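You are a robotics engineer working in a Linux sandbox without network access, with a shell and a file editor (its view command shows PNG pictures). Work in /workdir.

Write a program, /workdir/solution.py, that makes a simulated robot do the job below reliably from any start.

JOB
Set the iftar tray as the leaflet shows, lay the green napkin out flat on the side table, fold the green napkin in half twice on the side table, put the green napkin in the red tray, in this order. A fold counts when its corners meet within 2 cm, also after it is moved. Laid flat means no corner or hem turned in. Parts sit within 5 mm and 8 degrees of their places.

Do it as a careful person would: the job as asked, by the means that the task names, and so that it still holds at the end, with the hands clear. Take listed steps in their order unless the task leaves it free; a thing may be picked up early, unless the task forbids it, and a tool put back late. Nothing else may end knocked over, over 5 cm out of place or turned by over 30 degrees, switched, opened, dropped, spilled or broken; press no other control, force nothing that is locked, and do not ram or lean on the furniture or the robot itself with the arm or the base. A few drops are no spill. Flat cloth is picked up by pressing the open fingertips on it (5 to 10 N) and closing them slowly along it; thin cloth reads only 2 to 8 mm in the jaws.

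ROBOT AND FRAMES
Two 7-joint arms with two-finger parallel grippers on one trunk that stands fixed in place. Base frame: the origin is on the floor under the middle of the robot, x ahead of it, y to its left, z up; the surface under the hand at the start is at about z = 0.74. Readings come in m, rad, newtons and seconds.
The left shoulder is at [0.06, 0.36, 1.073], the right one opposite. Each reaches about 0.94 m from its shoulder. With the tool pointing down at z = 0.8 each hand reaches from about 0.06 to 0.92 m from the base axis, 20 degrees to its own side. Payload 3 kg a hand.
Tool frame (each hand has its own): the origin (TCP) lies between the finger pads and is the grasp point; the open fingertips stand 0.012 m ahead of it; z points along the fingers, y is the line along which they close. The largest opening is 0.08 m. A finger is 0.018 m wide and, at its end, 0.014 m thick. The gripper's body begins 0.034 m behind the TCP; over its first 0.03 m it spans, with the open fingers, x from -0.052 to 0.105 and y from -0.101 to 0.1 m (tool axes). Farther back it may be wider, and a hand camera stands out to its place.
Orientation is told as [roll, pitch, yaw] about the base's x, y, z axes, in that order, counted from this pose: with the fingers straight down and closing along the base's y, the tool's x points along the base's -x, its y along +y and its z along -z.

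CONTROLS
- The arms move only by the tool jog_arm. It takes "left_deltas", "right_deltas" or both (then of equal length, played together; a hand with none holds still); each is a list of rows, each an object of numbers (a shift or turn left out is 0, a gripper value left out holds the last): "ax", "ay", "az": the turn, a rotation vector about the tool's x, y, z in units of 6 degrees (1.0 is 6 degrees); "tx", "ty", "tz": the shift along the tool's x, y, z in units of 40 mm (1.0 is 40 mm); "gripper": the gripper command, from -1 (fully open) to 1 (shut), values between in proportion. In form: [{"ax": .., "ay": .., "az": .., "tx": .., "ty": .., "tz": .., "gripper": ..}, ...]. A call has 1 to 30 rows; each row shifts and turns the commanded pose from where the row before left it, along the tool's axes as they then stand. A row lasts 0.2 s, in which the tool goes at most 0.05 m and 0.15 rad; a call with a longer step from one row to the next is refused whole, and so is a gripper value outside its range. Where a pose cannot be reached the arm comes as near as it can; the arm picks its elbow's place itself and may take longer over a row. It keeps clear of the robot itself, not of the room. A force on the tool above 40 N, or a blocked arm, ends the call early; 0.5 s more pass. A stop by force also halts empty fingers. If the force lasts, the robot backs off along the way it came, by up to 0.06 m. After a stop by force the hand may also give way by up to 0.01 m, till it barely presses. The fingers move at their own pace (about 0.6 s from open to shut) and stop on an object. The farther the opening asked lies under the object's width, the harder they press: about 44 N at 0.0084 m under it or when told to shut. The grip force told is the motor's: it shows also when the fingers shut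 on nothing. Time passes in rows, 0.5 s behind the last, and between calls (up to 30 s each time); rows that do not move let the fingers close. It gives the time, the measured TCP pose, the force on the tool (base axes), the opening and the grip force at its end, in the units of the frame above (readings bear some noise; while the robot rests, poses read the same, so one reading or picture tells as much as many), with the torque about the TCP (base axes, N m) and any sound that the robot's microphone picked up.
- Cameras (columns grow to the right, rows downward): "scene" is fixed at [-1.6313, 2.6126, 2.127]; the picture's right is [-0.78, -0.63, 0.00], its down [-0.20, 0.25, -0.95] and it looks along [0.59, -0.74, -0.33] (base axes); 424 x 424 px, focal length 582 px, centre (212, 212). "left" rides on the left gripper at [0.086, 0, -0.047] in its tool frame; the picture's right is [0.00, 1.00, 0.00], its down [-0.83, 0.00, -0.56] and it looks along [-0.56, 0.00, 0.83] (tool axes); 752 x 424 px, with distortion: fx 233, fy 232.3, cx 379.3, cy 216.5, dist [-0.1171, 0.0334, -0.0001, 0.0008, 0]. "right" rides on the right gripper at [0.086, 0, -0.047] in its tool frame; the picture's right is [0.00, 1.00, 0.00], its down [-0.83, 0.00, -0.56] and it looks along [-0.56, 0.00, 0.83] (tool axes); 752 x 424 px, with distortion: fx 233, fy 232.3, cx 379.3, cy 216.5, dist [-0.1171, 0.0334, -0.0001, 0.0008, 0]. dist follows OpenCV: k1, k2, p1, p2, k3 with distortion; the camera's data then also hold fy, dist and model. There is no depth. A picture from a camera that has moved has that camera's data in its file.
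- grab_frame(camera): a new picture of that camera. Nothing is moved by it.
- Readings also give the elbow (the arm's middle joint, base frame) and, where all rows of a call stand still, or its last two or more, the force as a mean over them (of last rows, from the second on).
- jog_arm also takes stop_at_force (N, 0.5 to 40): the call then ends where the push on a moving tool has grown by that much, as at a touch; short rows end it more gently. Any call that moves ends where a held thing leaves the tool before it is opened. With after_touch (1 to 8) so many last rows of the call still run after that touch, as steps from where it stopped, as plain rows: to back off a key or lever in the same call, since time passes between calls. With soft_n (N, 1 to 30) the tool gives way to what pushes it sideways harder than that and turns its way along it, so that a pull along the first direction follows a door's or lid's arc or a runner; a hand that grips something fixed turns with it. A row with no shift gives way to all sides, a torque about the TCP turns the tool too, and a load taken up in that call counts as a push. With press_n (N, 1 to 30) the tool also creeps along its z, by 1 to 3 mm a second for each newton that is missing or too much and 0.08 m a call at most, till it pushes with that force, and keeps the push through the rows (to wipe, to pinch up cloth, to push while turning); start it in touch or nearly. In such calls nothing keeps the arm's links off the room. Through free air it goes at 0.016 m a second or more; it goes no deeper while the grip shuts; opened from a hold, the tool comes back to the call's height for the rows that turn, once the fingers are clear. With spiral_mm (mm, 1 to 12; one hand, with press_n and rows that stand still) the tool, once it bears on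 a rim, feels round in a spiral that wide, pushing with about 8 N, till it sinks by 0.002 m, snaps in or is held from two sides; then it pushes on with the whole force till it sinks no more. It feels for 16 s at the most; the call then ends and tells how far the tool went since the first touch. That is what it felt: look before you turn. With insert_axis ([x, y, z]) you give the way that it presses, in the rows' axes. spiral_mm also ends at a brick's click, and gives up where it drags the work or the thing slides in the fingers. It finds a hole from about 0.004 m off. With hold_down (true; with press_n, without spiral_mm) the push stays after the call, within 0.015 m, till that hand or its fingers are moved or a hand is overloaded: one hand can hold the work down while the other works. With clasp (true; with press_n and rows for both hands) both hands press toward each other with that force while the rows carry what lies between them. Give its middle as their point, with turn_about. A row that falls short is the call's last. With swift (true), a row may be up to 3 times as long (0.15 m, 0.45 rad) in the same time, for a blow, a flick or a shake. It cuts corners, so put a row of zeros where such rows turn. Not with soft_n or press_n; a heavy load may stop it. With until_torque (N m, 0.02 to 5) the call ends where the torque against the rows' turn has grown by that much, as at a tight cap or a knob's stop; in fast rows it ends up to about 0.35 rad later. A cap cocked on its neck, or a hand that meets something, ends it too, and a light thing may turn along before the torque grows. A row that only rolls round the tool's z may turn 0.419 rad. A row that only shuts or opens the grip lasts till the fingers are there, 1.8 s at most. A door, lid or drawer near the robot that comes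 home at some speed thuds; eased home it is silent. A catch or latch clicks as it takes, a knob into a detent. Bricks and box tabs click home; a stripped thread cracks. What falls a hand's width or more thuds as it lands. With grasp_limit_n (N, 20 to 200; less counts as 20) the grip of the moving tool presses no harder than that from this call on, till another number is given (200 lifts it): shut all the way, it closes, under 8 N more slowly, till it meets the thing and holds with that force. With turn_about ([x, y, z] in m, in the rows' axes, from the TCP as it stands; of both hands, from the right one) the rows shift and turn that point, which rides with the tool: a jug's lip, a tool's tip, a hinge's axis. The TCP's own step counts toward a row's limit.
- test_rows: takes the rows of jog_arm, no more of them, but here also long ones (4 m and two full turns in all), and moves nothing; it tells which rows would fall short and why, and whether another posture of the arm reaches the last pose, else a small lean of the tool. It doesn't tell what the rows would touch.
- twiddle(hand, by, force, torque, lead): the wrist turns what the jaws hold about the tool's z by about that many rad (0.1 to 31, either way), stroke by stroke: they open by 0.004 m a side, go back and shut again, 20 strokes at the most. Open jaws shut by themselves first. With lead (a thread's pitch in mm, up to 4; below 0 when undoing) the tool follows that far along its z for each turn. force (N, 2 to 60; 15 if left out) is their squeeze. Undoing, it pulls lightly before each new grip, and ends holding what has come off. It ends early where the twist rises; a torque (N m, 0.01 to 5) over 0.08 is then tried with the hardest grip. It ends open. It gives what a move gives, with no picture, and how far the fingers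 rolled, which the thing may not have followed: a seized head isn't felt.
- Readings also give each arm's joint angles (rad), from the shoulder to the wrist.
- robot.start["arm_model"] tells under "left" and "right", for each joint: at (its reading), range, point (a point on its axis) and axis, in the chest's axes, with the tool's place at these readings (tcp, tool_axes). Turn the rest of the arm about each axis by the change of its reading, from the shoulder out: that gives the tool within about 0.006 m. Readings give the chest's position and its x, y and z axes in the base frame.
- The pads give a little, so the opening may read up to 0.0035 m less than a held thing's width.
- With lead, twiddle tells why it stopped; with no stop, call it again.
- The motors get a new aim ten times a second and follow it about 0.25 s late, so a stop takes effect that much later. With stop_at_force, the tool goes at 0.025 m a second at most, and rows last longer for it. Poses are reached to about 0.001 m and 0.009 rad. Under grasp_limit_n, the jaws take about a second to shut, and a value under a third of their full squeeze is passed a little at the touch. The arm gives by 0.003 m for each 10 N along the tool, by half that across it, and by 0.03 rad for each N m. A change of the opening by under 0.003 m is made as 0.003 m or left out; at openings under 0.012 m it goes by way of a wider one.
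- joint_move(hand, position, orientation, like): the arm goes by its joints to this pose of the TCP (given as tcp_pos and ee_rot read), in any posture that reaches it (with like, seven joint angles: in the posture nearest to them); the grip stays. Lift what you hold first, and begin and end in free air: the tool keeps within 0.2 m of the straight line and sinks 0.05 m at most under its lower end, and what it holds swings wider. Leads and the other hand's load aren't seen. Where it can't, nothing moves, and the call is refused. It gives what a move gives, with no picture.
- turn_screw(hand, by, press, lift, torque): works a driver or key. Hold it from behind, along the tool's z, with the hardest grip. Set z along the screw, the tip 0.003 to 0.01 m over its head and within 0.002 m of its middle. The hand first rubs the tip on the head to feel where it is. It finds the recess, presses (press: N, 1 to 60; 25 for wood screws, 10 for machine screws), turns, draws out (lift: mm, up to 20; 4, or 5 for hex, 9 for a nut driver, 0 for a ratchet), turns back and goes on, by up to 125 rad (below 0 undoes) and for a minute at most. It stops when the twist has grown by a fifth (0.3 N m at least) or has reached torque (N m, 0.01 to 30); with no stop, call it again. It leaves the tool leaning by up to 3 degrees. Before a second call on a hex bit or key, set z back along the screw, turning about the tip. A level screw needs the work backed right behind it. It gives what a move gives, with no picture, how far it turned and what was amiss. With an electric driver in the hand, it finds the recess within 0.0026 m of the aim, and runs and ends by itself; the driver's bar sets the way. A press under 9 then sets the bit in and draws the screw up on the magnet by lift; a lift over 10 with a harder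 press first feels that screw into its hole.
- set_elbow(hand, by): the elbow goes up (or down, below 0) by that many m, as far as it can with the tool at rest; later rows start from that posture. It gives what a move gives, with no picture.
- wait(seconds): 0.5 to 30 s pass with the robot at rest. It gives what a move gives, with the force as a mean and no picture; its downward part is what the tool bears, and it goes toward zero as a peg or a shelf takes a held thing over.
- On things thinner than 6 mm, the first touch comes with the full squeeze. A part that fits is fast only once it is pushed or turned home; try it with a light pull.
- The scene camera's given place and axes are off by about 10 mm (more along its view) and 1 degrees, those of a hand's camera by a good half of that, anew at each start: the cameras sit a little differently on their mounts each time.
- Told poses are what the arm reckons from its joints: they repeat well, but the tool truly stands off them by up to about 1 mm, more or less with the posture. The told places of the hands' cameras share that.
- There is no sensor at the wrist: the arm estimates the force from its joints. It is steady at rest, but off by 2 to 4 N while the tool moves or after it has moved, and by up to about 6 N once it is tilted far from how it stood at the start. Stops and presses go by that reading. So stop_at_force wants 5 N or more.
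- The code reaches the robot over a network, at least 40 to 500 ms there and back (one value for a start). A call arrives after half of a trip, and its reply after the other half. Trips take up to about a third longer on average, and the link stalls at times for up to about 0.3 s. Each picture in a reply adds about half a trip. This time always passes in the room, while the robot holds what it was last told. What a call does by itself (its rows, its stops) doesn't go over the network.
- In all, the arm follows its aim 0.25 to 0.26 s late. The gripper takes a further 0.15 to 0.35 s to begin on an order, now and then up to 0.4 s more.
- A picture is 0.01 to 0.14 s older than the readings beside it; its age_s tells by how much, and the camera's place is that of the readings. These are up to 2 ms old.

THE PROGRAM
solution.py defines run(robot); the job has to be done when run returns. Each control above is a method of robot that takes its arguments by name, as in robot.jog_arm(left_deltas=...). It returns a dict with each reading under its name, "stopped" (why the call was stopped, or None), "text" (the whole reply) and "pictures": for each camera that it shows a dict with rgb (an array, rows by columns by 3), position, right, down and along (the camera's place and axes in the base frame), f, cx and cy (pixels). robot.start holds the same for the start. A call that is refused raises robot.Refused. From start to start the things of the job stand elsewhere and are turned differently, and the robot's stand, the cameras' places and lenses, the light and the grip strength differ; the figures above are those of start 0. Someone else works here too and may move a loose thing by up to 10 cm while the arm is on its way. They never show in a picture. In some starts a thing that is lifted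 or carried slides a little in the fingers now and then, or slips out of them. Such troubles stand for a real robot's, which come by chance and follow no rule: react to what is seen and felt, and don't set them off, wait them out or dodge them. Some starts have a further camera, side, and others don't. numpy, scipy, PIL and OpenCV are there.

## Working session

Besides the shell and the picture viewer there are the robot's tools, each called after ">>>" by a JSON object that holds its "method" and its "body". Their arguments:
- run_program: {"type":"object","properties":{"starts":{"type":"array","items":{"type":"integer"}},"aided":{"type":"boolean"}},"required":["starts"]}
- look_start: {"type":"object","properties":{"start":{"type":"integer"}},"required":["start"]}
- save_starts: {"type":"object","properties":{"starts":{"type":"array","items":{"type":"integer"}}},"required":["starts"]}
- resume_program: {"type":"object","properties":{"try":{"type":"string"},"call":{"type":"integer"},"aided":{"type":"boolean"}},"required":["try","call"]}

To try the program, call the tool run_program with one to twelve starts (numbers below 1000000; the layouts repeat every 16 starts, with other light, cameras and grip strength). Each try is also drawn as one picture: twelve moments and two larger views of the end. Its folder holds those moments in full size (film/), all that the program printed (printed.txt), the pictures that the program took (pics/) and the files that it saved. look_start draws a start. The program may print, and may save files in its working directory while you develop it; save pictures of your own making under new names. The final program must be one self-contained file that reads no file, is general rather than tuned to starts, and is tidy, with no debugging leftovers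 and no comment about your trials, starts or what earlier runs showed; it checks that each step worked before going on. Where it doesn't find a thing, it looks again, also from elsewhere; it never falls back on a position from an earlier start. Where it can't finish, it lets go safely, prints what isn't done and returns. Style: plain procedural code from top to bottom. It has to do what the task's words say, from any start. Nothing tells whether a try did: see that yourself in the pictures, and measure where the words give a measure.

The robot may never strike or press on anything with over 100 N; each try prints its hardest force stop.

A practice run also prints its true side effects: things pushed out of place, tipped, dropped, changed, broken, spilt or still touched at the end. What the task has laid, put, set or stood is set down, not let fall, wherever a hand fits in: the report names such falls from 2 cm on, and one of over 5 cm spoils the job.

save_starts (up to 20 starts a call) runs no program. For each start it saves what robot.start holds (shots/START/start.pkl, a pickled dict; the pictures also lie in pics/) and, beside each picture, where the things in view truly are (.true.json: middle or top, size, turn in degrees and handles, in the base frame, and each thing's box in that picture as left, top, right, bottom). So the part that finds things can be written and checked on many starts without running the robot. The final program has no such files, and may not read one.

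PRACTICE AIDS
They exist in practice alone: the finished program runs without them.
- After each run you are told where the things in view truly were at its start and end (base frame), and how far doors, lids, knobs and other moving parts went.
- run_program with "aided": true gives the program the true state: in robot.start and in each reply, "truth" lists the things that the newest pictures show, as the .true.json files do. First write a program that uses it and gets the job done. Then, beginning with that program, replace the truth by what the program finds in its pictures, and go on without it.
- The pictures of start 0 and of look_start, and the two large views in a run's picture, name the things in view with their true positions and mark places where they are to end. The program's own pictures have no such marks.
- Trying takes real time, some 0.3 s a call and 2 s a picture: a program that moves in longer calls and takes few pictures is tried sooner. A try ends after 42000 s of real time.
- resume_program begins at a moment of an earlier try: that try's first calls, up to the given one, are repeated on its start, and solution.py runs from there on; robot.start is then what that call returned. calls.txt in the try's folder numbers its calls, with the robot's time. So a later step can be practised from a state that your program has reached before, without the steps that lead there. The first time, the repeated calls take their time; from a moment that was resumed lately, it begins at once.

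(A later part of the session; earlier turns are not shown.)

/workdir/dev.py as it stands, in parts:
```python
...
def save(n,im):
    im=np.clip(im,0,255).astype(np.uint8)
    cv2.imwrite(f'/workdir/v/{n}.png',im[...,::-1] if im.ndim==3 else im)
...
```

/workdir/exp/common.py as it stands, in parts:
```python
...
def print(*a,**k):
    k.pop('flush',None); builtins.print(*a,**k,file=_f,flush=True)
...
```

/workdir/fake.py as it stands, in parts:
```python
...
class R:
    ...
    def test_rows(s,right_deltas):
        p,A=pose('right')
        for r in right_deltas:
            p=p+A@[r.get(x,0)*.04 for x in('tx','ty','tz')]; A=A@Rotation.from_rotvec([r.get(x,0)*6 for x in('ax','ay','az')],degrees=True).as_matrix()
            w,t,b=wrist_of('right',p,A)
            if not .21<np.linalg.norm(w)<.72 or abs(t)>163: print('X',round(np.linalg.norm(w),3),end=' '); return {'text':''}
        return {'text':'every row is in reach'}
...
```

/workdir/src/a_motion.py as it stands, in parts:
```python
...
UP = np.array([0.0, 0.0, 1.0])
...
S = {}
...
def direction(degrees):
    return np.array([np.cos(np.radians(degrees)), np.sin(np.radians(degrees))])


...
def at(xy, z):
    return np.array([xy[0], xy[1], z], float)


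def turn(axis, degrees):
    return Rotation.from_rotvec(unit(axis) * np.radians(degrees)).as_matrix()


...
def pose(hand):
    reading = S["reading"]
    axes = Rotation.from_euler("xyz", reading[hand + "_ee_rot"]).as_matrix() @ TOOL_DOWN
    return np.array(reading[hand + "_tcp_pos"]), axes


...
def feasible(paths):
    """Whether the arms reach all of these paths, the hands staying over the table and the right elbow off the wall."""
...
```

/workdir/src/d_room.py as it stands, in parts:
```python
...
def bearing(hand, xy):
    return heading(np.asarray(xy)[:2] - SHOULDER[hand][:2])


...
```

View /workdir/v/a.png

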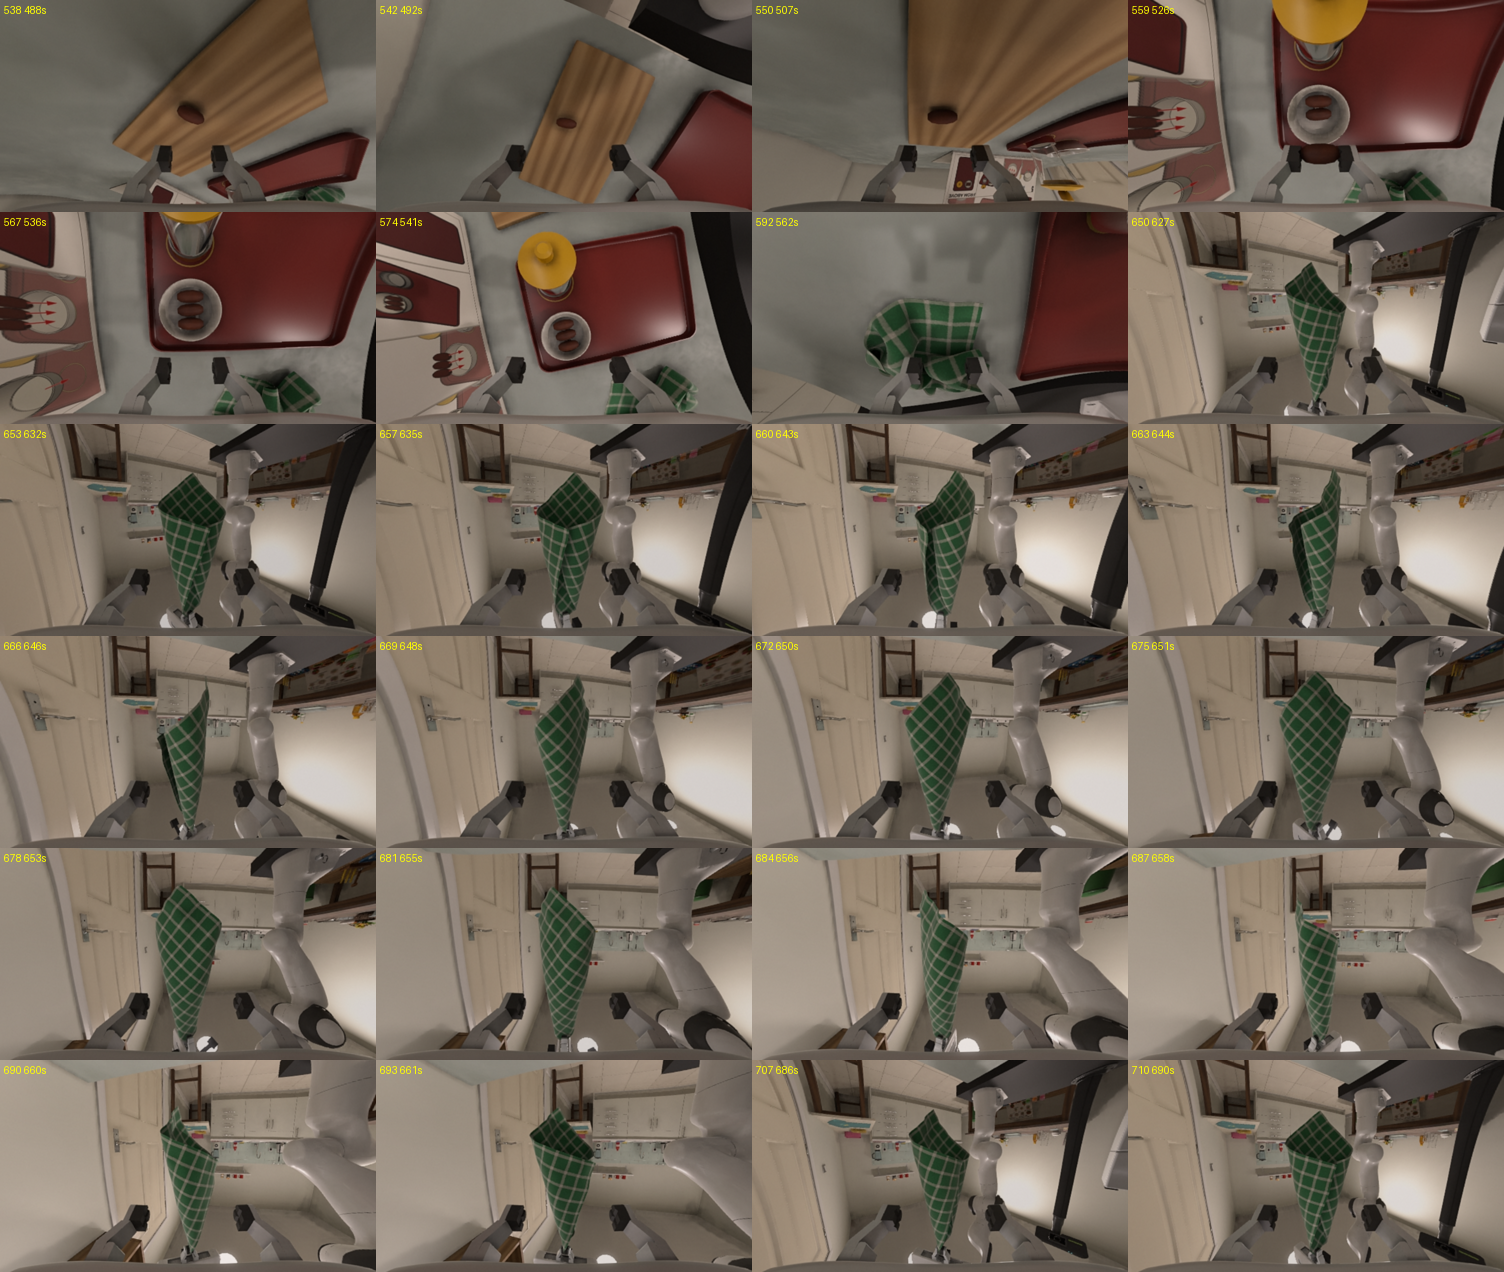

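```bash
cd /workdir && cat src/a_motion.py
```

```text
import itertools

import cv2
import numpy as np
from scipy import ndimage
from scipy.optimize import least_squares
from scipy.spatial.transform import Rotation

HANDS = ("left", "right")
UP = np.array([0.0, 0.0, 1.0])
TOOL_DOWN = np.diag([-1.0, 1.0, -1.0])
TIP = 0.012           # fingertips ahead of the TCP
MAX_GAP = 0.08
TABLE_Z = 0.74
TABLE_WIDTH = 1.23
ROW_KEYS = ("tx", "ty", "tz", "ax", "ay", "az")

# The steps of the job.
SET = "set the tray as the leaflet shows"
LAY = "lay the napkin out flat"
FOLD = "fold the napkin in half twice"
PUT = "put the napkin in the tray"

# What the program knows: the robot, its last readings, and all that it has measured.
S = {}


def require(condition, trouble):
    """Break off the step in hand unless the condition holds."""
    if not condition:
        raise RuntimeError(trouble)


def attempt(action, *arguments, **options):
    """Carry out an action and tell whether it got to its end."""
    try:
        action(*arguments, **options)
    except (RuntimeError, S["robot"].Refused) as trouble:
        print(f"{action.__name__} broke off: {trouble}.")
        return False
    return True


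# ---------------------------------------------------------------- geometry

def unit(v):
    return np.asarray(v, float) / max(np.linalg.norm(v), 1e-12)


def wrap(angle, period=360.0):
    return (angle + period / 2) % period - period / 2


def heading(v):
    return np.degrees(np.arctan2(v[1], v[0]))


def direction(degrees):
    return np.array([np.cos(np.radians(degrees)), np.sin(np.radians(degrees))])


def left_of(way):
    return np.array([-way[1], way[0]])


def at(xy, z):
    return np.array([xy[0], xy[1], z], float)


def turn(axis, degrees):
    return Rotation.from_rotvec(unit(axis) * np.radians(degrees)).as_matrix()


def attitude(yaw, pitch=0.0, roll=0.0):
    """Tool axes. At yaw 0 the camera looks along +x; a positive pitch lifts it."""
    return Rotation.from_euler("xyz", [roll, pitch, yaw], degrees=True).as_matrix() @ TOOL_DOWN


# ---------------------------------------------------------------- moving

def other(hand):
    return "left" if hand == "right" else "right"


def pose(hand):
    reading = S["reading"]
    axes = Rotation.from_euler("xyz", reading[hand + "_ee_rot"]).as_matrix() @ TOOL_DOWN
    return np.array(reading[hand + "_tcp_pos"]), axes


def gap(hand):
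    return S["reading"][hand + "_finger_gap"]


def force(hand):
    return np.array(S["reading"][hand + "_wrist_force"])


def grip_value(opening):
    return float(np.clip(1 - 2 * opening / MAX_GAP, -1, 1))


def jog(rows, **options):
    S["reading"] = S["robot"].jog_arm(**{hand + "_deltas": r for hand, r in rows.items()}, **options)
    return S["reading"]["stopped"]


def angles_of(hand, axes):
    """The tool's yaw, counted within the span of this hand's wrist, and its lean about the base's x and y."""
    hinge = np.cross(-UP, axes[:, 2])
    lean = unit(hinge) * np.degrees(np.arctan2(np.linalg.norm(hinge), -axes[2, 2]))
    yaw = heading(Rotation.from_rotvec(-lean, degrees=True).apply(-axes[:, 0]))
    middle = np.interp(np.linalg.norm(lean), [45, 90], [70, 15]) * (1 if hand == "right" else -1)
    return np.array([middle + wrap(yaw - middle), lean[0], lean[1]])


def axes_of(angles):
    return Rotation.from_rotvec([angles[1], angles[2], 0], degrees=True).as_matrix() @ attitude(angles[0])


def row_between(a, b):
    shift = a[1].T @ (b[0] - a[0]) / 0.04
    twist = Rotation.from_matrix(a[1].T @ b[1]).as_rotvec(degrees=True) / 6
    return dict(zip(ROW_KEYS, map(float, (*shift, *twist))))


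def rows_along(paths, step, swing=7.5):
    """Rows that lead each hand through its poses, the hands keeping pace."""
    last = {hand: pose(hand) for hand in paths}
    rows = {hand: [] for hand in paths}
    for goals in zip(*paths.values()):
        legs = {hand: (last[hand][0], np.asarray(goal[0]) - last[hand][0], angles_of(hand, last[hand][1]),
                       angles_of(hand, goal[1]) - angles_of(hand, last[hand][1]))
                for hand, goal in zip(paths, goals)}
        count = max(max(np.linalg.norm(leg[1]) / step, (abs(leg[3][0]) + np.hypot(*leg[3][1:])) / swing) for leg in legs.values())
        count = max(1, int(np.ceil(count)))
        for hand, (place, shift, angles, change) in legs.items():
            for part in np.arange(1, count + 1) / count:
                here = place + part * shift, axes_of(angles + part * change)
                rows[hand].append(row_between(last[hand], here))
                last[hand] = here
    return rows


def over_table(place, axes):
    """Whether fingertips, hand, camera and wrist all stay over the table in this pose, or beside it."""
    hand = np.array([[0, 0, TIP - 0.002], [0.105, 0, -0.034], [-0.052, 0, -0.034], [0, 0.102, -0.034], [0, -0.102, -0.034]])
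    points = place + np.vstack([hand @ axes.T, -0.21 * axes[:, 2] - 0.11 * UP])
    return ((points[:, 2] > TABLE_Z) | (points[:, 1] > S["table"][1] - 0.002)).all()


def arm_at(hand, joints):
    """The TCP and the tool's axes at these joint angles, and a point on each joint's axis with that axis."""
    model = S["robot"].start["arm_model"][hand]
    place, turned, points, axes = np.array(S["reading"]["chest position"]), np.eye(3), [], []
    for point, axis, angle in zip(model["point"], model["axis"], np.degrees(joints - model["at"])):
        points.append(place + turned @ point)
        axes.append(turned @ axis)
        turned = turned @ turn(axis, angle)
        place = points[-1] - turned @ point
    return place + turned @ model["tcp"], turned @ np.transpose(model["tool_axes"]), np.array(points), np.array(axes)


def elbow_keeps_off_wall(rows):
    """Foresee the right elbow: the arm turns its joints as little as it can, but may swing right round when one is at its end or races."""
    joints, track = np.array(S["reading"]["right_joint angles"]), []
    low, high = np.transpose(S["robot"].start["arm_model"]["right"]["range"])
    low, high = np.minimum(low + 0.01, joints - 0.005), np.maximum(high - 0.01, joints + 0.005)
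    for row in np.repeat([[row[key] / 2 for key in ROW_KEYS] for row in rows], 2, 0):
        tcp, tool, points, axes = arm_at("right", joints)
        effect = np.vstack([np.cross(axes, tcp - points).T, axes.T])
        change = np.linalg.pinv(effect, 0.005) @ np.r_[tool @ row[:3] * 0.04, tool @ np.radians(6 * row[3:])]
        joints = joints + change
        calm = ((low < joints) & (joints < high) & (np.abs(change) < 0.25)).all()
        upper, line = points[3] - points[1], unit(points[5] - points[1])
        swung = points[1, 1] + (upper @ line) * line[1] - np.linalg.norm(np.cross(upper, line)) * np.hypot(line[0], line[2])
        track.append(points[3, 1] - 0.02 if calm else swung - 0.04)
    return min(track) > min(S["wall"] + 0.08, S["reading"]["right_elbow"][1] - 0.025)


def feasible(paths):
    """Whether the arms reach all of these paths, the hands staying over the table and the right elbow off the wall."""
    if not all(over_table(*goal) for path in paths.values() for goal in path):
        return False
    if "right" in paths and not elbow_keeps_off_wall(rows_along(paths, 0.045)["right"]):
        return False
    for coarseness in itertools.count(1):
        rows = rows_along(paths, 0.045 * coarseness, 7.5 * coarseness)
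        if len(next(iter(rows.values()))) <= 30:
            return "every row is in reach" in S["robot"].test_rows(**{hand + "_deltas": r for hand, r in rows.items()})["text"]


def follow(paths, step=0.045, opening=None, **options):
    """Lead each hand through the poses in paths[hand], and check that it got to the last."""
    rows = rows_along(paths, step)
    count = len(next(iter(rows.values())))
    require(feasible(paths), "a pose is out of reach")
    if opening is not None:
        for r in rows.values():
            r[0]["gripper"] = grip_value(opening)
    for first in range(0, count, 30):
        stopped = jog({hand: r[first:first + 30] for hand, r in rows.items()}, **options)
        require(not stopped, f"a move was stopped ({stopped})")
    require(all(np.linalg.norm(pose(hand)[0] - path[-1][0]) < 0.012 for hand, path in paths.items()), "a move fell short")


def by_hand(steps):
    """The paths that a list of steps makes, each step with a pose for every hand that moves."""
    return {hand: [poses[hand] for poses in steps] for hand in steps[0]}


def move(hand, place, axes=None, **options):
    follow({hand: [(np.asarray(place, float), pose(hand)[1] if axes is None else axes)]}, **options)


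def set_fingers(hand, opening, **options):
    jog({hand: [{"gripper": grip_value(opening)}]}, **options)
    return gap(hand)
```

```bash
cd /workdir && python - <<'E'
import glob,os,re
from PIL import Image,ImageDraw
d='runs/115_start100/'
T={int(l.split()[0]):float(l.split()[1]) for l in open(d+'calls.txt') if l[0].isdigit()}
fs=sorted(glob.glob(d+'pics/*_right.png'),key=lambda f:int(os.path.basename(f).split('_')[0]))
fs=[f for f in fs if 250<T.get(int(os.path.basename(f).split('_')[0]),0)<490]
print(len(fs))
fs=fs[-24:]
W=Image.new('RGB',(4*376,6*212))
for i,f in enumerate(fs):
    im=Image.open(f).resize((376,212)); n=int(os.path.basename(f).split('_')[0])
    ImageDraw.Draw(im).text((4,4),f"{n} {T[n]:.0f}s",fill='yellow'); W.paste(im,(i%4*376,i//4*212))
W.save('v/a.png')
E
sed -n '330,540p' runs/115_start100/calls.txt | awk '{printf "%s:%s:%s ", $1,$2,substr($4,1,4)}'
```

```text
22
330:263.3:test 331:263.4:test 332:263.6:test 333:263.8:test 334:263.9:test 335:264.1:test 336:264.3:test 337:264.5:test 338:264.7:test 339:264.9:test 340:265.1:test 341:265.2:test 342:265.4:test 343:265.8:test 344:265.9:test 345:266.1:test 346:266.2:test 347:266.4:test 348:266.6:test 349:266.7:test 350:266.9:test 351:267.1:test 352:267.3:test 353:267.5:test 354:267.7:test 355:267.9:test 356:267.9:test 357:268.8:set_ 358:268.9:test 359:269.0:test 360:269.2:test 361:269.4:test 362:269.5:test 363:269.7:test 364:269.9:test 365:270.0:test 366:270.2:test 367:270.5:test 368:270.7:test 369:270.8:test 370:271.0:test 371:271.2:test 372:271.3:test 373:271.5:test 374:271.6:test 375:271.8:test 376:272.0:test 377:272.2:test 378:272.3:test 379:272.5:test 380:272.5:test 381:275.0:jog_ 382:275.1:grab 383:275.9:test 384:276.7:jog_ 385:281.0:join 386:281.1:test 387:281.2:test 388:286.6:jog_ 389:286.6:grab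 390:287.2:test 391:289.0:jog_ 392:289.1:test 393:289.8:jog_ 394:290.0:test 395:290.0:test 396:293.7:jog_ 397:293.8:grab 398:293.9:test 399:294.0:test 400:297.8:jog_ 401:297.8:grab 402:299.4:test 403:299.5:test 404:302.8:jog_ 405:302.8:grab 406:303.0:test 407:303.0:test 408:306.6:jog_ 409:306.6:grab 410:306.8:test 411:306.8:test 412:310.2:jog_ 413:310.2:grab 414:312.5:test 415:312.6:test 416:318.3:jog_ 417:318.4:grab 418:319.0:test 419:323.2:jog_ 420:324.9:jog_ 421:325.0:test 422:326.1:jog_ 423:327.1:test 424:327.2:test 425:333.5:jog_ 426:333.6:grab 427:334.7:test 428:335.6:jog_ 429:337.8:jog_ 430:339.4:jog_ 431:339.4:test 432:340.8:jog_ 433:340.8:grab 434:340.9:test 435:341.0:test 436:343.1:jog_ 437:343.2:grab 438:346.8:test 439:346.8:test 440:349.5:jog_ 441:349.6:grab 442:349.7:test 443:349.8:test 444:353.6:jog_ 445:353.6:grab 446:354.7:test 447:354.8:test 448:359.2:jog_ 449:359.2:grab 450:359.9:test 451:364.0:jog_ 452:365.6:jog_ 453:365.6:test 454:366.8:jog_ 455:369.6:test 456:369.7:test 457:375.5:jog_ 458:375.5:grab 459:378.3:test 460:379.3:jog_ 461:381.4:jog_ 462:382.8:jog_ 463:382.8:test 464:384.2:jog_ 465:384.2:grab 466:384.3:test 467:385.4:jog_ 468:390.4:join 469:390.5:test 470:390.5:test 471:392.5:jog_ 472:392.5:grab 473:396.0:test 474:396.1:test 475:400.1:jog_ 476:400.2:grab 477:400.4:test 478:400.4:test 479:404.2:jog_ 480:404.2:grab 481:408.4:test 482:408.5:test 483:415.8:jog_ 484:415.9:grab 485:418.6:test 486:422.8:jog_ 487:424.4:jog_ 488:424.4:test 489:425.6:jog_ 490:426.8:test 491:426.8:test 492:429.2:jog_ 493:429.3:test 494:430.0:jog_ 495:432.4:jog_ 496:433.5:jog_ 497:433.6:test 498:434.9:jog_ 499:435.0:grab 500:435.1:test 501:435.2:test 502:438.5:jog_ 503:438.5:grab 504:441.7:test 505:442.7:jog_ 506:444.8:join 507:444.9:test 508:444.9:test 509:449.3:jog_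 510:449.3:grab 511:449.9:test 512:454.1:jog_ 513:455.6:jog_ 514:455.7:test 515:456.9:jog_ 516:459.7:test 517:459.7:test 518:465.0:jog_ 519:465.0:grab 520:467.8:test 521:468.8:jog_ 522:470.9:jog_ 523:472.3:jog_ 524:472.4:test 525:473.8:jog_ 526:474.1:grab 527:474.1:test 528:475.3:jog_ 529:478.0:join 530:478.3:test 531:478.3:test 532:480.5:jog_ 533:480.5:grab 534:481.8:test 535:483.0:jog_ 536:483.2:test 537:486.3:jog_ 538:488.2:join 539:488.3:test 540:492.0:jog_ 
```

View /workdir/v/a.png

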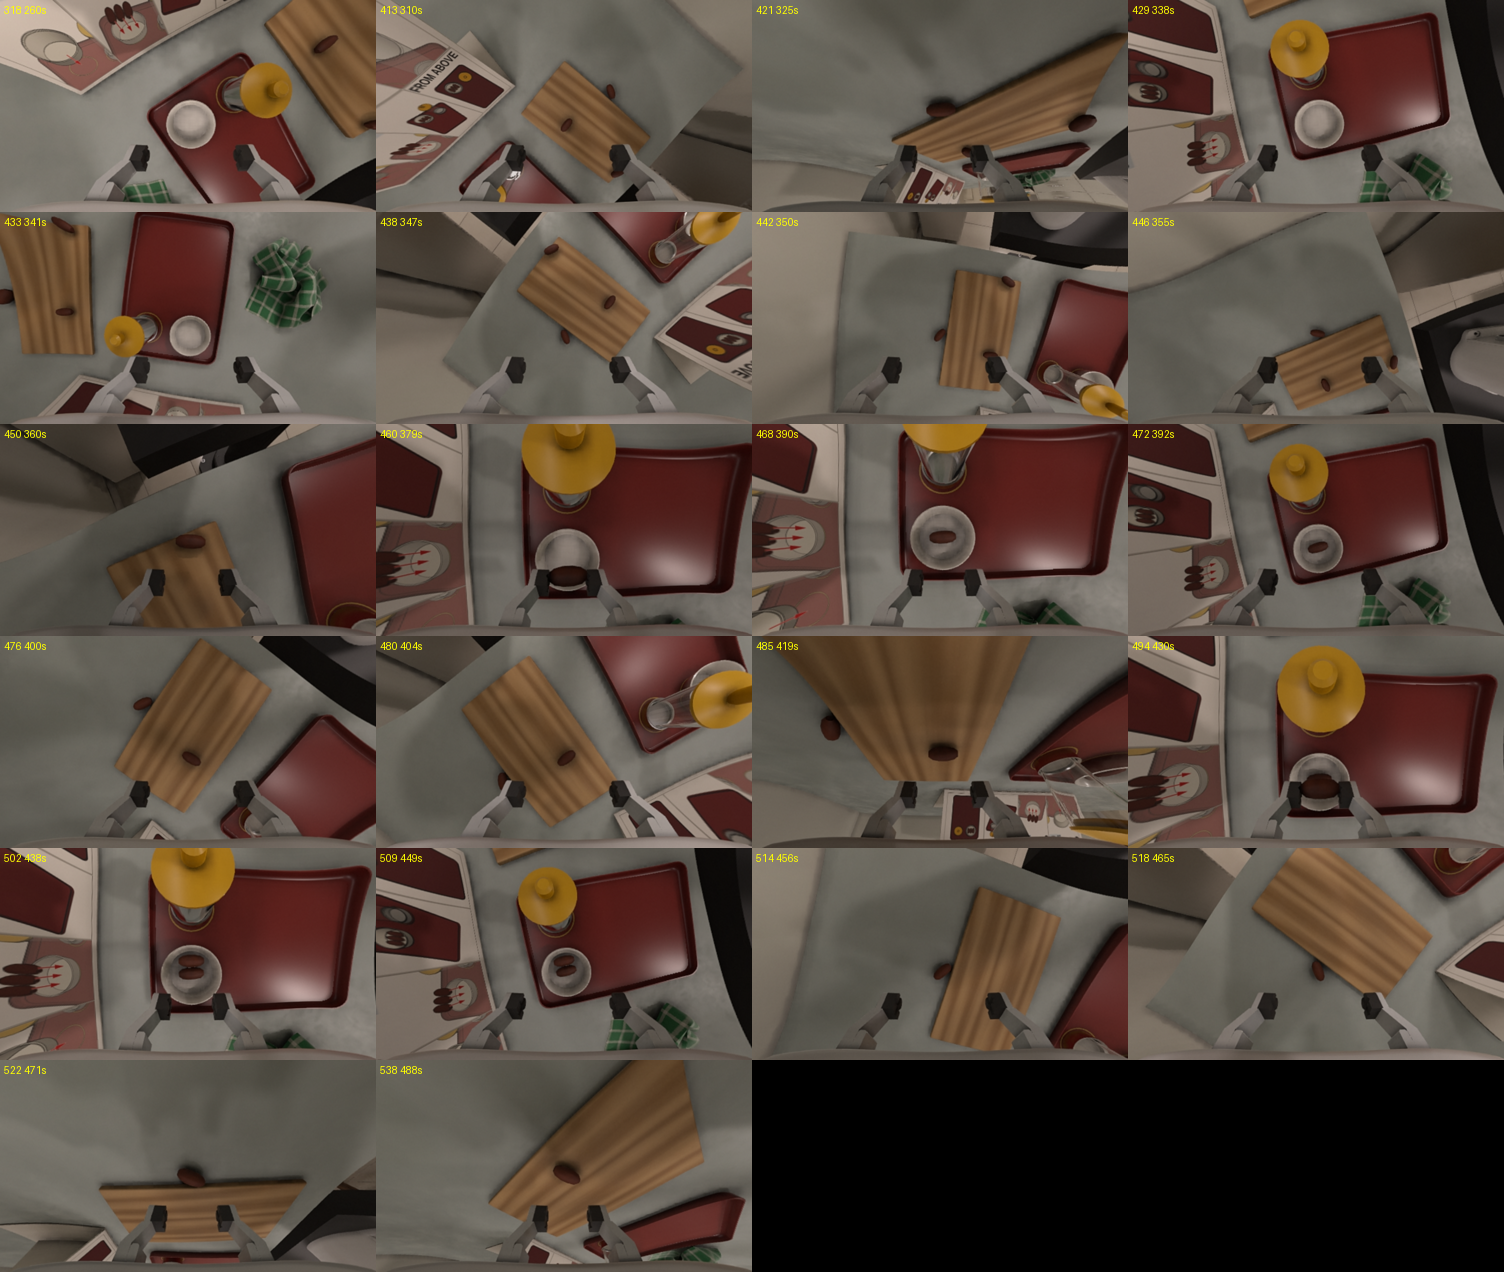

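```bash
cd /workdir && cat src/d_room.py; sed -n '262,331p' runs/115_start100/calls.txt | awk '{printf "%s:%s:%s ", $1,$2,substr($4,1,4)}'
```

```text
# ---------------------------------------------------------------- the leaflet, and room for the hands

LEAFLET_LEAN = np.radians(28)
# The red patches in the leaflet's lower row of panels: across the sheet, and up along it.
LEAFLET_PATCHES = ([(0.116, 0.019), (0.187, 0.019), (0.187, 0.122), (0.116, 0.122)],
                   [(0.028, 0.112), (0.096, 0.104), (0.073, 0.035), (0.006, 0.045)],
                   [(-0.198, 0.014), (-0.078, 0.014), (-0.078, 0.06), (-0.19, 0.06)],
                   [(-0.078, 0.014), (0.0, 0.014), (0.0, 0.03), (-0.078, 0.03)])
SHOULDER = {"left": np.array([0.06, 0.36, 1.073]), "right": np.array([0.06, -0.36, 1.073])}
FOLDED_ARM = 0.225     # the wrist comes no nearer to the shoulder


def on_leaflet(frame, grid):
    """Base points of sheet points (up, across); the frame lies in the middle of the sheet's foot."""
    xy = placed(frame, np.stack([grid[..., 1], grid[..., 0] * np.sin(LEAFLET_LEAN)], -1))
    return np.concatenate([xy, TABLE_Z + grid[..., :1] * np.cos(LEAFLET_LEAN)], -1)


def find_leaflet(view):
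    """The leaflet's frame and how well it matches the view (1 at best)."""
    cell = 0.005
    model = np.zeros((27, 85), np.float32)
    for patch in LEAFLET_PATCHES:
        cv2.fillPoly(model, [np.round((np.array(patch) + [0.21, 0]) / cell).astype(np.int32)], 1)
    rgb = cv2.blur(view["rgb"], (3, 3)).astype(np.float32)
    red = np.where(clear_pixels(view), is_red(rgb) & (rgb[..., 0] > 1.3 * rgb[..., 1]), 0.4).astype(np.float32)
    grid = plan_grid([0, -0.65], [0.134, 0.65], cell)
    best, best_match = None, -1.0
    for x in np.arange(0.52, 0.96, 0.008):
        for yaw in np.arange(-123.0, -56.0, 3.0):
            frame = np.array([x, view["position"][1], yaw])
            match = cv2.matchTemplate(sample(red, project(view, on_leaflet(frame, grid))), model, cv2.TM_CCOEFF_NORMED)[0]
            if match.max() > best_match:
                best, best_match = np.r_[placed(frame, [grid[0, match.argmax() + 42, 1], 0]), yaw], match.max()
    return best, best_match


def note_leaflet(frame):
    sheet = on_leaflet(frame, plan_grid([0, -0.215], [0.305, 0.216], 0.01)).reshape(-1, 3)
    stand = raised(placed(frame, plan_grid([-0.215, 0], [0.216, 0.2], 0.01).reshape(-1, 2)), TABLE_Z + 0.003)
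    S["leaflet"] = frame
    S["obstacles"]["leaflet"] = np.vstack([sheet, stand])


def note_tray(frame):
    cells = plan_grid(-TRAY_HALF, TRAY_HALF + 0.001, 0.005).reshape(-1, 2)
    rim = cells[(np.abs(cells) > TRAY_HALF - 0.006).any(1)]
    S["tray"] = frame
    S["obstacles"]["tray"] = raised(placed(frame, rim), TABLE_Z + 0.016)


def hand_boxes(opening):
    """The hand as boxes (low corner, high corner) in its tool frame; the fingers come first."""
    half = opening / 2
    return np.array([[[-0.009, half, -0.01], [0.009, half + 0.014, TIP]],
                     [[-0.009, -half - 0.014, -0.01], [0.009, -half, TIP]],
                     [[-0.011, half + 0.003, -0.034], [0.011, half + 0.026, -0.01]],
                     [[-0.011, -half - 0.026, -0.034], [0.011, -half - 0.003, -0.01]],
                     [[-0.026, -0.103, -0.11], [0.026, 0.103, -0.034]],
                     [[-0.052, -0.02, -0.11], [-0.026, 0.02, -0.034]],
                     [[0.026, -0.025, -0.1], [0.106, 0.025, -0.034]],
                     [[-0.055, -0.06, -0.3], [0.06, 0.06, -0.09]]])


def clearance(place, axes, opening=MAX_GAP, ignore=()):
    """The least distance of the hand in this pose from the known things, the wall and, fingers aside, the table."""
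    boxes = hand_boxes(opening)
    body = place + np.vstack([box_corners(*box.T) for box in boxes[4:]]) @ axes.T
    least = min(0.1, body[:, 2].min() - TABLE_Z, body[:, 1].min() - S["wall"])
    if S["held"] and "held" not in ignore:
        load = points_of(S["held"])
        boxes = np.concatenate([boxes, [[load.min(0), load.max(0)]]])
    for name, points in S["obstacles"].items():
        near = points[np.abs(points - place).max(1) < 0.33]
        if name not in ignore and len(near):
            local = ((near - place) @ axes)[:, None]
            outside = np.maximum(boxes[:, 0] - local, local - boxes[:, 1])
            least = min(least, (np.linalg.norm(np.maximum(outside, 0), axis=2) + np.minimum(outside.max(2), 0)).min())
    return least


def wrist_of(hand, place, axes):
    """The wrist's place from the shoulder in this pose, and its twist and its bend in degrees, with the elbow upright."""
    arm = place - 0.207 * axes[:, 2] - SHOULDER[hand]
    ahead = unit(at(arm, 0))
    outward = unit(ahead - axes[:, 2] * (ahead @ axes[:, 2]))
    wrist = arm - 0.088 * outward
    twist = heading([-outward @ axes[:, 0], -outward @ axes[:, 1]]) - (45 if hand == "right" else -45)
    slant = np.degrees(np.arccos(min((wrist @ wrist + 0.0476) / (0.786 * np.linalg.norm(wrist)), 1))) + 12
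    return wrist, wrap(twist), heading([wrist @ ahead, wrist[2]]) - slant - heading([axes[:, 2] @ ahead, axes[2, 2]])


def reach_margin(hand, place, axes):
    """How far the pose lies inside the arm's reach, in metres; below 0 it is out of reach."""
    wrist, twist, _ = wrist_of(hand, place, axes)
    return min(0.705 - np.linalg.norm(wrist), np.linalg.norm(wrist) - FOLDED_ARM, (148 - abs(twist)) * 0.003)


def in_reach(hand, place, axes):
    """The pose at place, leaned toward or away from the shoulder as little as the arm needs."""
    place = np.asarray(place, float)
    hinge = np.cross(place - SHOULDER[hand], UP)
    leaned = (turn(hinge, lean) @ axes for lean in sorted(range(-45, 46, 3), key=abs))
    return place, next((a for a in leaned if reach_margin(hand, place, a) > 0), axes)


def viewing_pose(target, yaw, pitch, distance):
    """The pose in which the camera sees target from that distance, well clear of the fingers."""
    axes = attitude(yaw, pitch)
    sight = axes @ np.array([-np.sin(np.radians(42)), 0, np.cos(np.radians(42))])
    return target - distance * sight - axes @ CAMERA_PLACE, axes


def way_is_clear(hand, start, goal, opening):
    """Whether the straight way keeps off all things, and far enough from the shoulder."""
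    first, last = angles_of(hand, start[1]), angles_of(hand, goal[1])
    count = int(max(np.linalg.norm(goal[0] - start[0]) / 0.02, np.abs(last - first).sum() / 10)) + 2
    between = ((start[0] + part * (goal[0] - start[0]), axes_of(first + part * (last - first))) for part in np.linspace(0, 1, count)[1:-1])
    return all(np.linalg.norm(wrist_of(hand, *p)[0]) > FOLDED_ARM - 0.002 and clearance(*p, opening) > 0.012 for p in between)


def routes(hand, goal, lowest, opening):
    """Ways to goal, the lowest and straightest first: up, across (round the leaflet, the shoulder or the glass), and down."""
    start = pose(hand)
    outward = [SHOULDER[hand][:2] + far * direction(bearing(hand, (start[0] + goal[0]) / 2)) for far in (0.42, 0.52)]
    for z in np.arange(max(lowest, min(start[0][2], goal[0][2])), 1.06, 0.02):
        first, last = [(at(p, max(z, p[2])), axes) for p, axes in (start, goal)]
        detours = [[], [(at(outward[0], z), goal[1])], [(p - [0.08 * (p[0] > 0.45), 0, 0], axes) for p, axes in (first, last)]]
        if S["held"]:
            detours += [[(at(placed(S["tray"], FREE_END), z), goal[1])], [(at(outward[1], z), start[1]), (at(outward[1], z), goal[1])]]
        for detour in detours:
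            way = [first, *detour, last]
            if all(way_is_clear(hand, a, b, opening) for a, b in zip(way, way[1:])):
                yield way + [goal]
    yield [(at(p, max(1.06, p[2])), axes) for p, axes in (start, goal)] + [goal]


def route(hand, goal, lowest=0.0, opening=MAX_GAP):
    """The first way to goal on which the right elbow keeps off the wall, or else the first of all."""
    ways, again = itertools.tee(itertools.islice(routes(hand, goal, lowest, opening), 12))
    return next((way for way in ways if hand == "left" or elbow_keeps_off_wall(rows_along({hand: way}, 0.045)[hand])), next(again))


def look_at(hand, target, yaw, pitch=25.0, distance=0.24):
    """A view of target from about the asked side, or None if the hand finds no room for it."""
    straighten(hand)
    for more_yaw in (0, 20, -20, 45, -45):
        for more_pitch, farther in ((0, 0), (0, 0.04), (-15, 0.02), (-15, 0.07), (-30, 0.05), (-30, 0.12), (-40, 0.16)):
            goal = viewing_pose(target, yaw + more_yaw, max(pitch + more_pitch, -20), distance + farther)
            if reach_margin(hand, *goal) > 0 and clearance(*goal) > 0.025:
                path = {hand: route(hand, goal)}
                if feasible(path):
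                    follow(path, opening=MAX_GAP)
                    return look(hand)
    return None


def tries_near(xy):
    """How often a hand has already reached for this place."""
    return sum(np.linalg.norm(xy[:2] - place) < 0.025 for place in S["tried"])


def bearing(hand, xy):
    return heading(np.asarray(xy)[:2] - SHOULDER[hand][:2])


def swing_to(hand, place, axes, like=None):
    """Go to a pose in free air by the joints, ending with the elbow upright, or in a posture like the one given."""
    swing, twist = np.radians([bearing(hand, place - 0.2 * axes[:, 2]), angles_of(hand, axes)[0]]) * (1 if hand == "left" else -1)
    S["reading"] = S["robot"].joint_move(
        hand=hand, position=place.tolist(), orientation=Rotation.from_matrix(axes @ TOOL_DOWN).as_euler("xyz").tolist(),
        like=like or [-swing, 0.0, 0.0, 2.2, 0.0, 1.0, twist - swing])
    require(not S["reading"]["stopped"], "a move by the joints was stopped")


def straighten(hand):
    """Stand the elbow of an empty hand upright again if it has drifted, so that it keeps off the wall and the other arm."""
    joints, (place, axes) = S["reading"][hand + "_joint angles"], pose(hand)
    if abs(joints[2]) > (0.5 if place[2] > 0.95 else 0.8) or abs(joints[4]) > 1.5 or S["reading"][hand + "_elbow"][1] < S["wall"] + 0.14:
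        if place[2] > 0.95 or attempt(move, hand, *in_reach(hand, at(place, 0.96), axes)):
            attempt(swing_to, hand, *pose(hand))
        else:
            S["reading"] = S["robot"].set_elbow(hand=hand, by=0.1)


def travel(hand, goal, lowest=0.0, opening=MAX_GAP):
    """Take the empty hand to goal."""
    straighten(hand)
    follow({hand: route(hand, goal, lowest, opening)}, opening=opening)


def park(hand):
    """Take the empty hand out of the other's way."""
    y, yaw = (0.62, -45) if hand == "left" else (min(-0.38, S["tray"][1] - 0.36), 30)
    goal = np.array([0.42, y, 1.05]), attitude(yaw)
    if np.linalg.norm(pose(hand)[0] - goal[0]) > 0.02:
        place, axes = pose(hand)
        for z in (0.98, 0.93, 0.88):
            if place[2] > z - 0.01 or attempt(move, hand, *in_reach(hand, at(place, z), axes)):
                break
        if not attempt(travel, hand, goal, 1.0):
            require(pose(hand)[0][2] > 0.86, f"the {hand} arm is stuck")
            swing_to(hand, *goal)
    straighten(hand)


def calibrate(hand, earlier):
    """Look at the two rings from several sides and fit the camera's mount to these and the earlier views. Gives the views."""
    side = 1 if hand == "right" else -1
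    for more in (0, 25, -15):
        target = at(placed(S["tray"], (BOWL_RING + GLASS_RING) / 2), TRAY_Z)
        views = list(filter(None, [look_at(hand, target, bearing(hand, target) + side * (yaw + more), pitch, distance)
                                   for yaw, pitch, distance in ((-50, 28, 0.25), (0, -5, 0.3), (55, 30, 0.34), (115, 20, 0.25))]))
        for used in (earlier + views, views):
            frame = fit_mounts(used, S["tray"]) if views else None
            if frame is not None:
                note_tray(frame)
                return views
        find_tray(hand)
    raise RuntimeError(f"the {hand} camera could not be measured")


def find_tray(hand):
    """Find the empty tray from above, looking from further places if need be."""
    y = S["tray"][1] if "tray" in S else pose(hand)[0][1] + 0.05
    for x, aside in ((0.5, 0.0), (0.58, 0.1), (0.45, -0.1), (0.5, 0.2)):
        attempt(follow, {hand: route(hand, in_reach(hand, [x, y + aside, 1.05], attitude(0, 20)), 1.0)})
        frame = tray_from_rings(look(hand))
        if frame is not None:
            note_tray(frame)
            return True
    return False


def locate_leaflet(hand):
    for aside in (0.0, 0.12, -0.12):
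        move(hand, [0.53, S["tray"][1] + aside, 1.05], attitude(0, -12))
        frame, match = find_leaflet(look(hand))
        if match > 0.55:
            note_leaflet(frame)
            return True
    return False


def edge_on_line(view, inside, way, length):
    """How far from a place inside it the table top ends along way, or None: its tint is greener than all beyond it."""
    grid = placed(np.r_[inside, heading(way)], plan_grid([0, -0.06], [length, 0.06], 0.001))
    rgb, valid = plan_of(view, grid, TABLE_Z)
    seen = valid.sum(1) > 20
    if seen.sum() < 100:
        return None
    colours = np.ma.median(np.ma.array(np.log(rgb + 10), mask=~np.dstack([valid] * 3)), 1)
    colours = np.column_stack([np.interp(np.arange(len(seen)), np.flatnonzero(seen), channel) for channel in colours[seen].T])
    slope = np.linalg.norm(ndimage.gaussian_filter1d(colours, 1.5, axis=0, order=1), axis=1)
    fading = -ndimage.gaussian_filter1d(colours[:, 1] - colours[:, 0], 5, order=1)
    edge = np.argmax(np.minimum(slope, 0.03) * np.minimum(fading, 0.003) * np.linspace(1, 0.5, len(seen)))
    edge = max(edge - 4, 0) + slope[max(edge - 4, 0):edge + 5].argmax()
    return 0.001 * edge if fading[edge] > 0.001 else None


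def measure_table():
    """Find the table's left and front edges. The wall stands at its right end."""
    for x, aside in ((0.45, 0.48), (0.5, 0.4), (0.42, 0.55)):
        y = S["tray"][1] + aside
        travel("left", (np.array([x, y, 1.05]), attitude(0, 20)))
        view = look("left")
        left = edge_on_line(view, [x, y - 0.1], direction(90), 0.35)
        front = left and edge_on_line(view, [x, y - 0.18 + left], direction(180), 0.3)
        if front:
            S["table"], S["wall"] = (x - front, y - 0.1 + left), y - 0.1 + left - TABLE_WIDTH
            return True
    return False
262:242.8:test 263:243.0:test 264:243.1:test 265:243.2:test 266:243.4:test 267:243.5:test 268:243.6:test 269:243.8:test 270:243.9:test 271:243.9:test 272:244.1:test 273:244.2:test 274:244.4:test 275:244.5:test 276:244.7:test 277:244.8:test 278:244.9:test 279:245.7:set_ 280:245.8:test 281:246.0:test 282:246.1:test 283:246.3:test 284:246.4:test 285:246.6:test 286:246.7:test 287:246.8:test 288:252.3:jog_ 289:252.4:grab 290:253.4:test 291:254.4:set_ 292:254.6:test 293:254.8:test 294:255.0:test 295:255.2:test 296:255.4:test 297:255.6:test 298:255.8:test 299:255.9:test 300:256.1:test 301:256.3:test 302:256.5:test 303:256.7:test 304:256.9:test 305:257.1:test 306:257.5:test 307:257.6:test 308:257.8:test 309:258.0:test 310:258.1:test 311:258.3:test 312:258.5:test 313:258.6:test 314:258.8:test 315:259.0:test 316:259.3:test 317:259.5:test 318:259.7:test 319:259.9:test 320:260.1:test 321:260.4:test 322:260.4:test 323:261.2:set_ 324:261.4:test 325:261.6:test 326:261.7:test 327:261.9:test 328:262.0:test 329:262.2:test 330:263.3:test 331:263.4:test 
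```

```bash
cd /workdir; sed -n '195,262p' runs/115_start100/calls.txt | awk '{printf "%s:%s:%s ", $1,$2,substr($4,1,4)}'; echo; cat > solution.py <<'E'
import numpy as np
def run(robot):
    r=robot.start
    print({k:v for k,v in r.items() if k.startswith('right')})
    print(r.get('text'))
    for rows in ([{'tz':-0.2}]*3,[{'tz':-1}]*3,[{'tx':1}]*2,[{'tx':-1}]*2,[{'ty':1}]*2,[{'ty':-1}]*2):
        print(rows[0],robot.test_rows(right_deltas=rows)['text'])
    print(robot.start.get('arm_model',{}).get('right',{}).get('range'))
E
```

```text
195:221.5:test 196:222.2:test 197:222.7:test 198:223.2:test 199:223.8:test 200:224.4:test 201:225.1:test 202:225.8:test 203:225.8:test 204:227.6:jog_ 205:227.6:test 206:227.7:test 207:229.0:jog_ 208:231.0:jog_ 209:232.1:jog_ 210:232.2:test 211:233.5:jog_ 212:233.6:test 213:234.5:jog_ 214:234.6:test 215:235.4:set_ 216:235.6:test 217:235.7:test 218:235.8:test 219:235.9:test 220:236.1:test 221:236.2:test 222:236.3:test 223:236.4:test 224:236.6:test 225:236.7:test 226:236.8:test 227:236.9:test 228:237.3:test 229:237.5:test 230:237.6:test 231:237.7:test 232:237.8:test 233:238.0:test 234:238.1:test 235:238.2:test 236:238.4:test 237:238.5:test 238:238.6:test 239:238.8:test 240:238.9:test 241:239.1:test 242:239.3:test 243:239.5:test 244:239.6:test 245:239.8:test 246:239.9:test 247:239.9:test 248:240.8:set_ 249:240.9:test 250:241.1:test 251:241.2:test 252:241.3:test 253:241.5:test 254:241.7:test 255:241.8:test 256:242.1:test 257:242.2:test 258:242.3:test 259:242.4:test 260:242.6:test 261:242.7:test 262:242.8:test 
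```

>>> {"method": "resume_program", "body": {"try": "115_start100", "call": 213}}

```text
start 100: the program ran to its end; ended at 235 s after 6 calls; force stops 0; side effects: none; picture: runs/116_start100/film.png
truly, at the start (base frame, m): red tray middle [0.424, -0.219, 0.748], turned -97.0 degrees; steel coaster middle [0.376, -0.582, 0.758], turned 56.0 degrees; tea glass middle [0.663, -0.561, 0.767], turned -85.0 degrees; glass cover middle [0.543, -0.46, 0.766], turned -90.0 degrees; date bowl middle [0.398, -0.469, 0.762], turned -90.0 degrees; date middle [0.294, -0.461, 0.759], turned -115.0 degrees; date middle [0.449, -0.606, 0.749], turned 149.0 degrees; date middle [0.479, -0.473, 0.759], turned 92.0 degrees; green napkin middle [0.398, 0.035, 0.757], its own corners [[0.36, 0.022, 0.741], [0.319, 0.079, 0.743], [0.37, 0.103, 0.759], [0.468, -0.062, 0.741]], 31% lying open; side table top [0.625, -0.265, 0.74], turned -90.0 degrees; red tray top [0.369, -0.213, 0.744], turned -97.0 degrees; wooden board middle [0.433, -0.504, 0.745], turned -90.0 degrees; iftar tray leaflet middle [0.768, -0.273, 0.873], turned -100.0 degrees
truly, at the end (base frame, m): red tray middle [0.424, -0.219, 0.748], turned -97.0 degrees; steel coaster middle [0.513, -0.284, 0.752], turned 131.0 degrees; tea glass middle [0.514, -0.284, 0.792], turned 0.0 degrees; glass cover middle [0.514, -0.284, 0.846], turned -60.0 degrees; date bowl middle [0.526, -0.186, 0.756], turned -14.0 degrees; date middle [0.294, -0.461, 0.759], turned -115.0 degrees; date middle [0.449, -0.606, 0.749], turned 149.0 degrees; date middle [0.48, -0.473, 0.759], turned 93.0 degrees; green napkin middle [0.398, 0.035, 0.757], its own corners [[0.36, 0.022, 0.741], [0.319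, 0.079, 0.743], [0.37, 0.103, 0.759], [0.468, -0.062, 0.741]], 31% lying open; side table top [0.625, -0.265, 0.74], turned -90.0 degrees; red tray top [0.369, -0.213, 0.744], turned -97.0 degrees; wooden board middle [0.433, -0.504, 0.745], turned -90.0 degrees; iftar tray leaflet middle [0.768, -0.273, 0.873], turned -100.0 degrees
{'right_tcp_pos': [0.4658, -0.4742, 0.8797], 'right_ee_rot': [-0.001, -0.246, 0.141], 'right_wrist_force': [-0.7, -1.1, -0.9], 'right_wrist_torque': [0.0, 0.14, -0.09], 'right_finger_gap': 0.0495, 'right_finger_force': 0.0, 'right_joint angles': [0.3, 0.347, -0.82, 2.311, -2.299, -0.532, 1.812], 'right_elbow': [0.231, -0.3699, 1.3509], "right joints allow a turn about the tool's z of": [0.349, -5.934]}
time: 234.5
left_tcp_pos: [0.4199, 0.6198, 1.0505]
left_ee_rot: [0.0, 0.003, -0.784]
left_wrist_force: [-1.5, -1.2, -1.0]
left_wrist_torque: [0.12, -0.19, -0.2]
left_finger_gap: 0.08
left_finger_force: 0.0
left_joint angles: [-0.194, -0.314, -0.414, 2.436, -0.152, 0.998, -1.29]
left_elbow: [0.028, 0.3881, 1.3971]
right_tcp_pos: [0.4658, -0.4742, 0.8797]
right_ee_rot: [-0.001, -0.246, 0.141]
right_wrist_force: [-0.7, -1.1, -0.9]
right_wrist_torque: [0.0, 0.14, -0.09]
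right_finger_gap: 0.0495
right_finger_force: 0.0
right_joint angles: [0.3, 0.347, -0.82, 2.311, -2.299, -0.532, 1.812]
right_elbow: [0.231, -0.3699, 1.3509]
right joints allow a turn about the tool's z of: [0.349, -5.934]
chest position: [0.0004, 0.0001, 1.0731]
chest axes: [[1.0, 0.0, -0.0002], [0.0, 1.0, 0.0001], [0.0002, -0.0001, 1.0]]
head pan, tilt: [-0.195, 0.897]
{'tz': -0.2} every row is in reach
{'tz': -1} right hand would fall short: row 2, 3 (row 2: joint 6, 7 at its end (1 is at the shoulder); short by 0.032 m and 0.017 rad; another posture of the arm reaches the last pose)
{'tx': 1} every row is in reach
{'tx': -1} right hand would fall short: row 2 (row 2: joint 6, 7 at its end (1 is at the shoulder); short by 0.031 m and 0.0 rad; another posture of the arm reaches the last pose)
{'ty': 1} every row is in reach
{'ty': -1} every row is in reach
[[-2.86234, 2.86234], [-1.72788, 1.72788], [-2.86234, 2.86234], [0.10472, 3.03687], [-2.86234, 2.86234], [-0.57596, 3.12414], [-3.64774, 2.07694]]
```

```bash
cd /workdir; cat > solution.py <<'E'
import numpy as np
from scipy.spatial.transform import Rotation as R
E
cat src/a_motion.py src/b_camera.py src/c_tray.py src/d_room.py > solution.py; cat >> solution.py <<'E'
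def run(robot):
    S.update(robot=robot, reading=robot.start, wall=-0.88, table=(0.2,0.35), obstacles={}, held=None)
    place,axes=pose("right")
    out=at(direction(bearing("right",place)),0)
    for far in (0,0.05,0.1,-0.05):
        line=[]
        for lean in (0,15,30,45,-15,-30):
            for yaw in (0,40,-40):
                goal=(at(place+far*out,0.96),turn(UP,yaw)@turn(np.cross(out,UP),lean)@axes)
                line.append(f"{lean}/{yaw}:{int(feasible({'right':[goal]}))}")
        print(far,' '.join(line))
E
```

```text
(no output)
```

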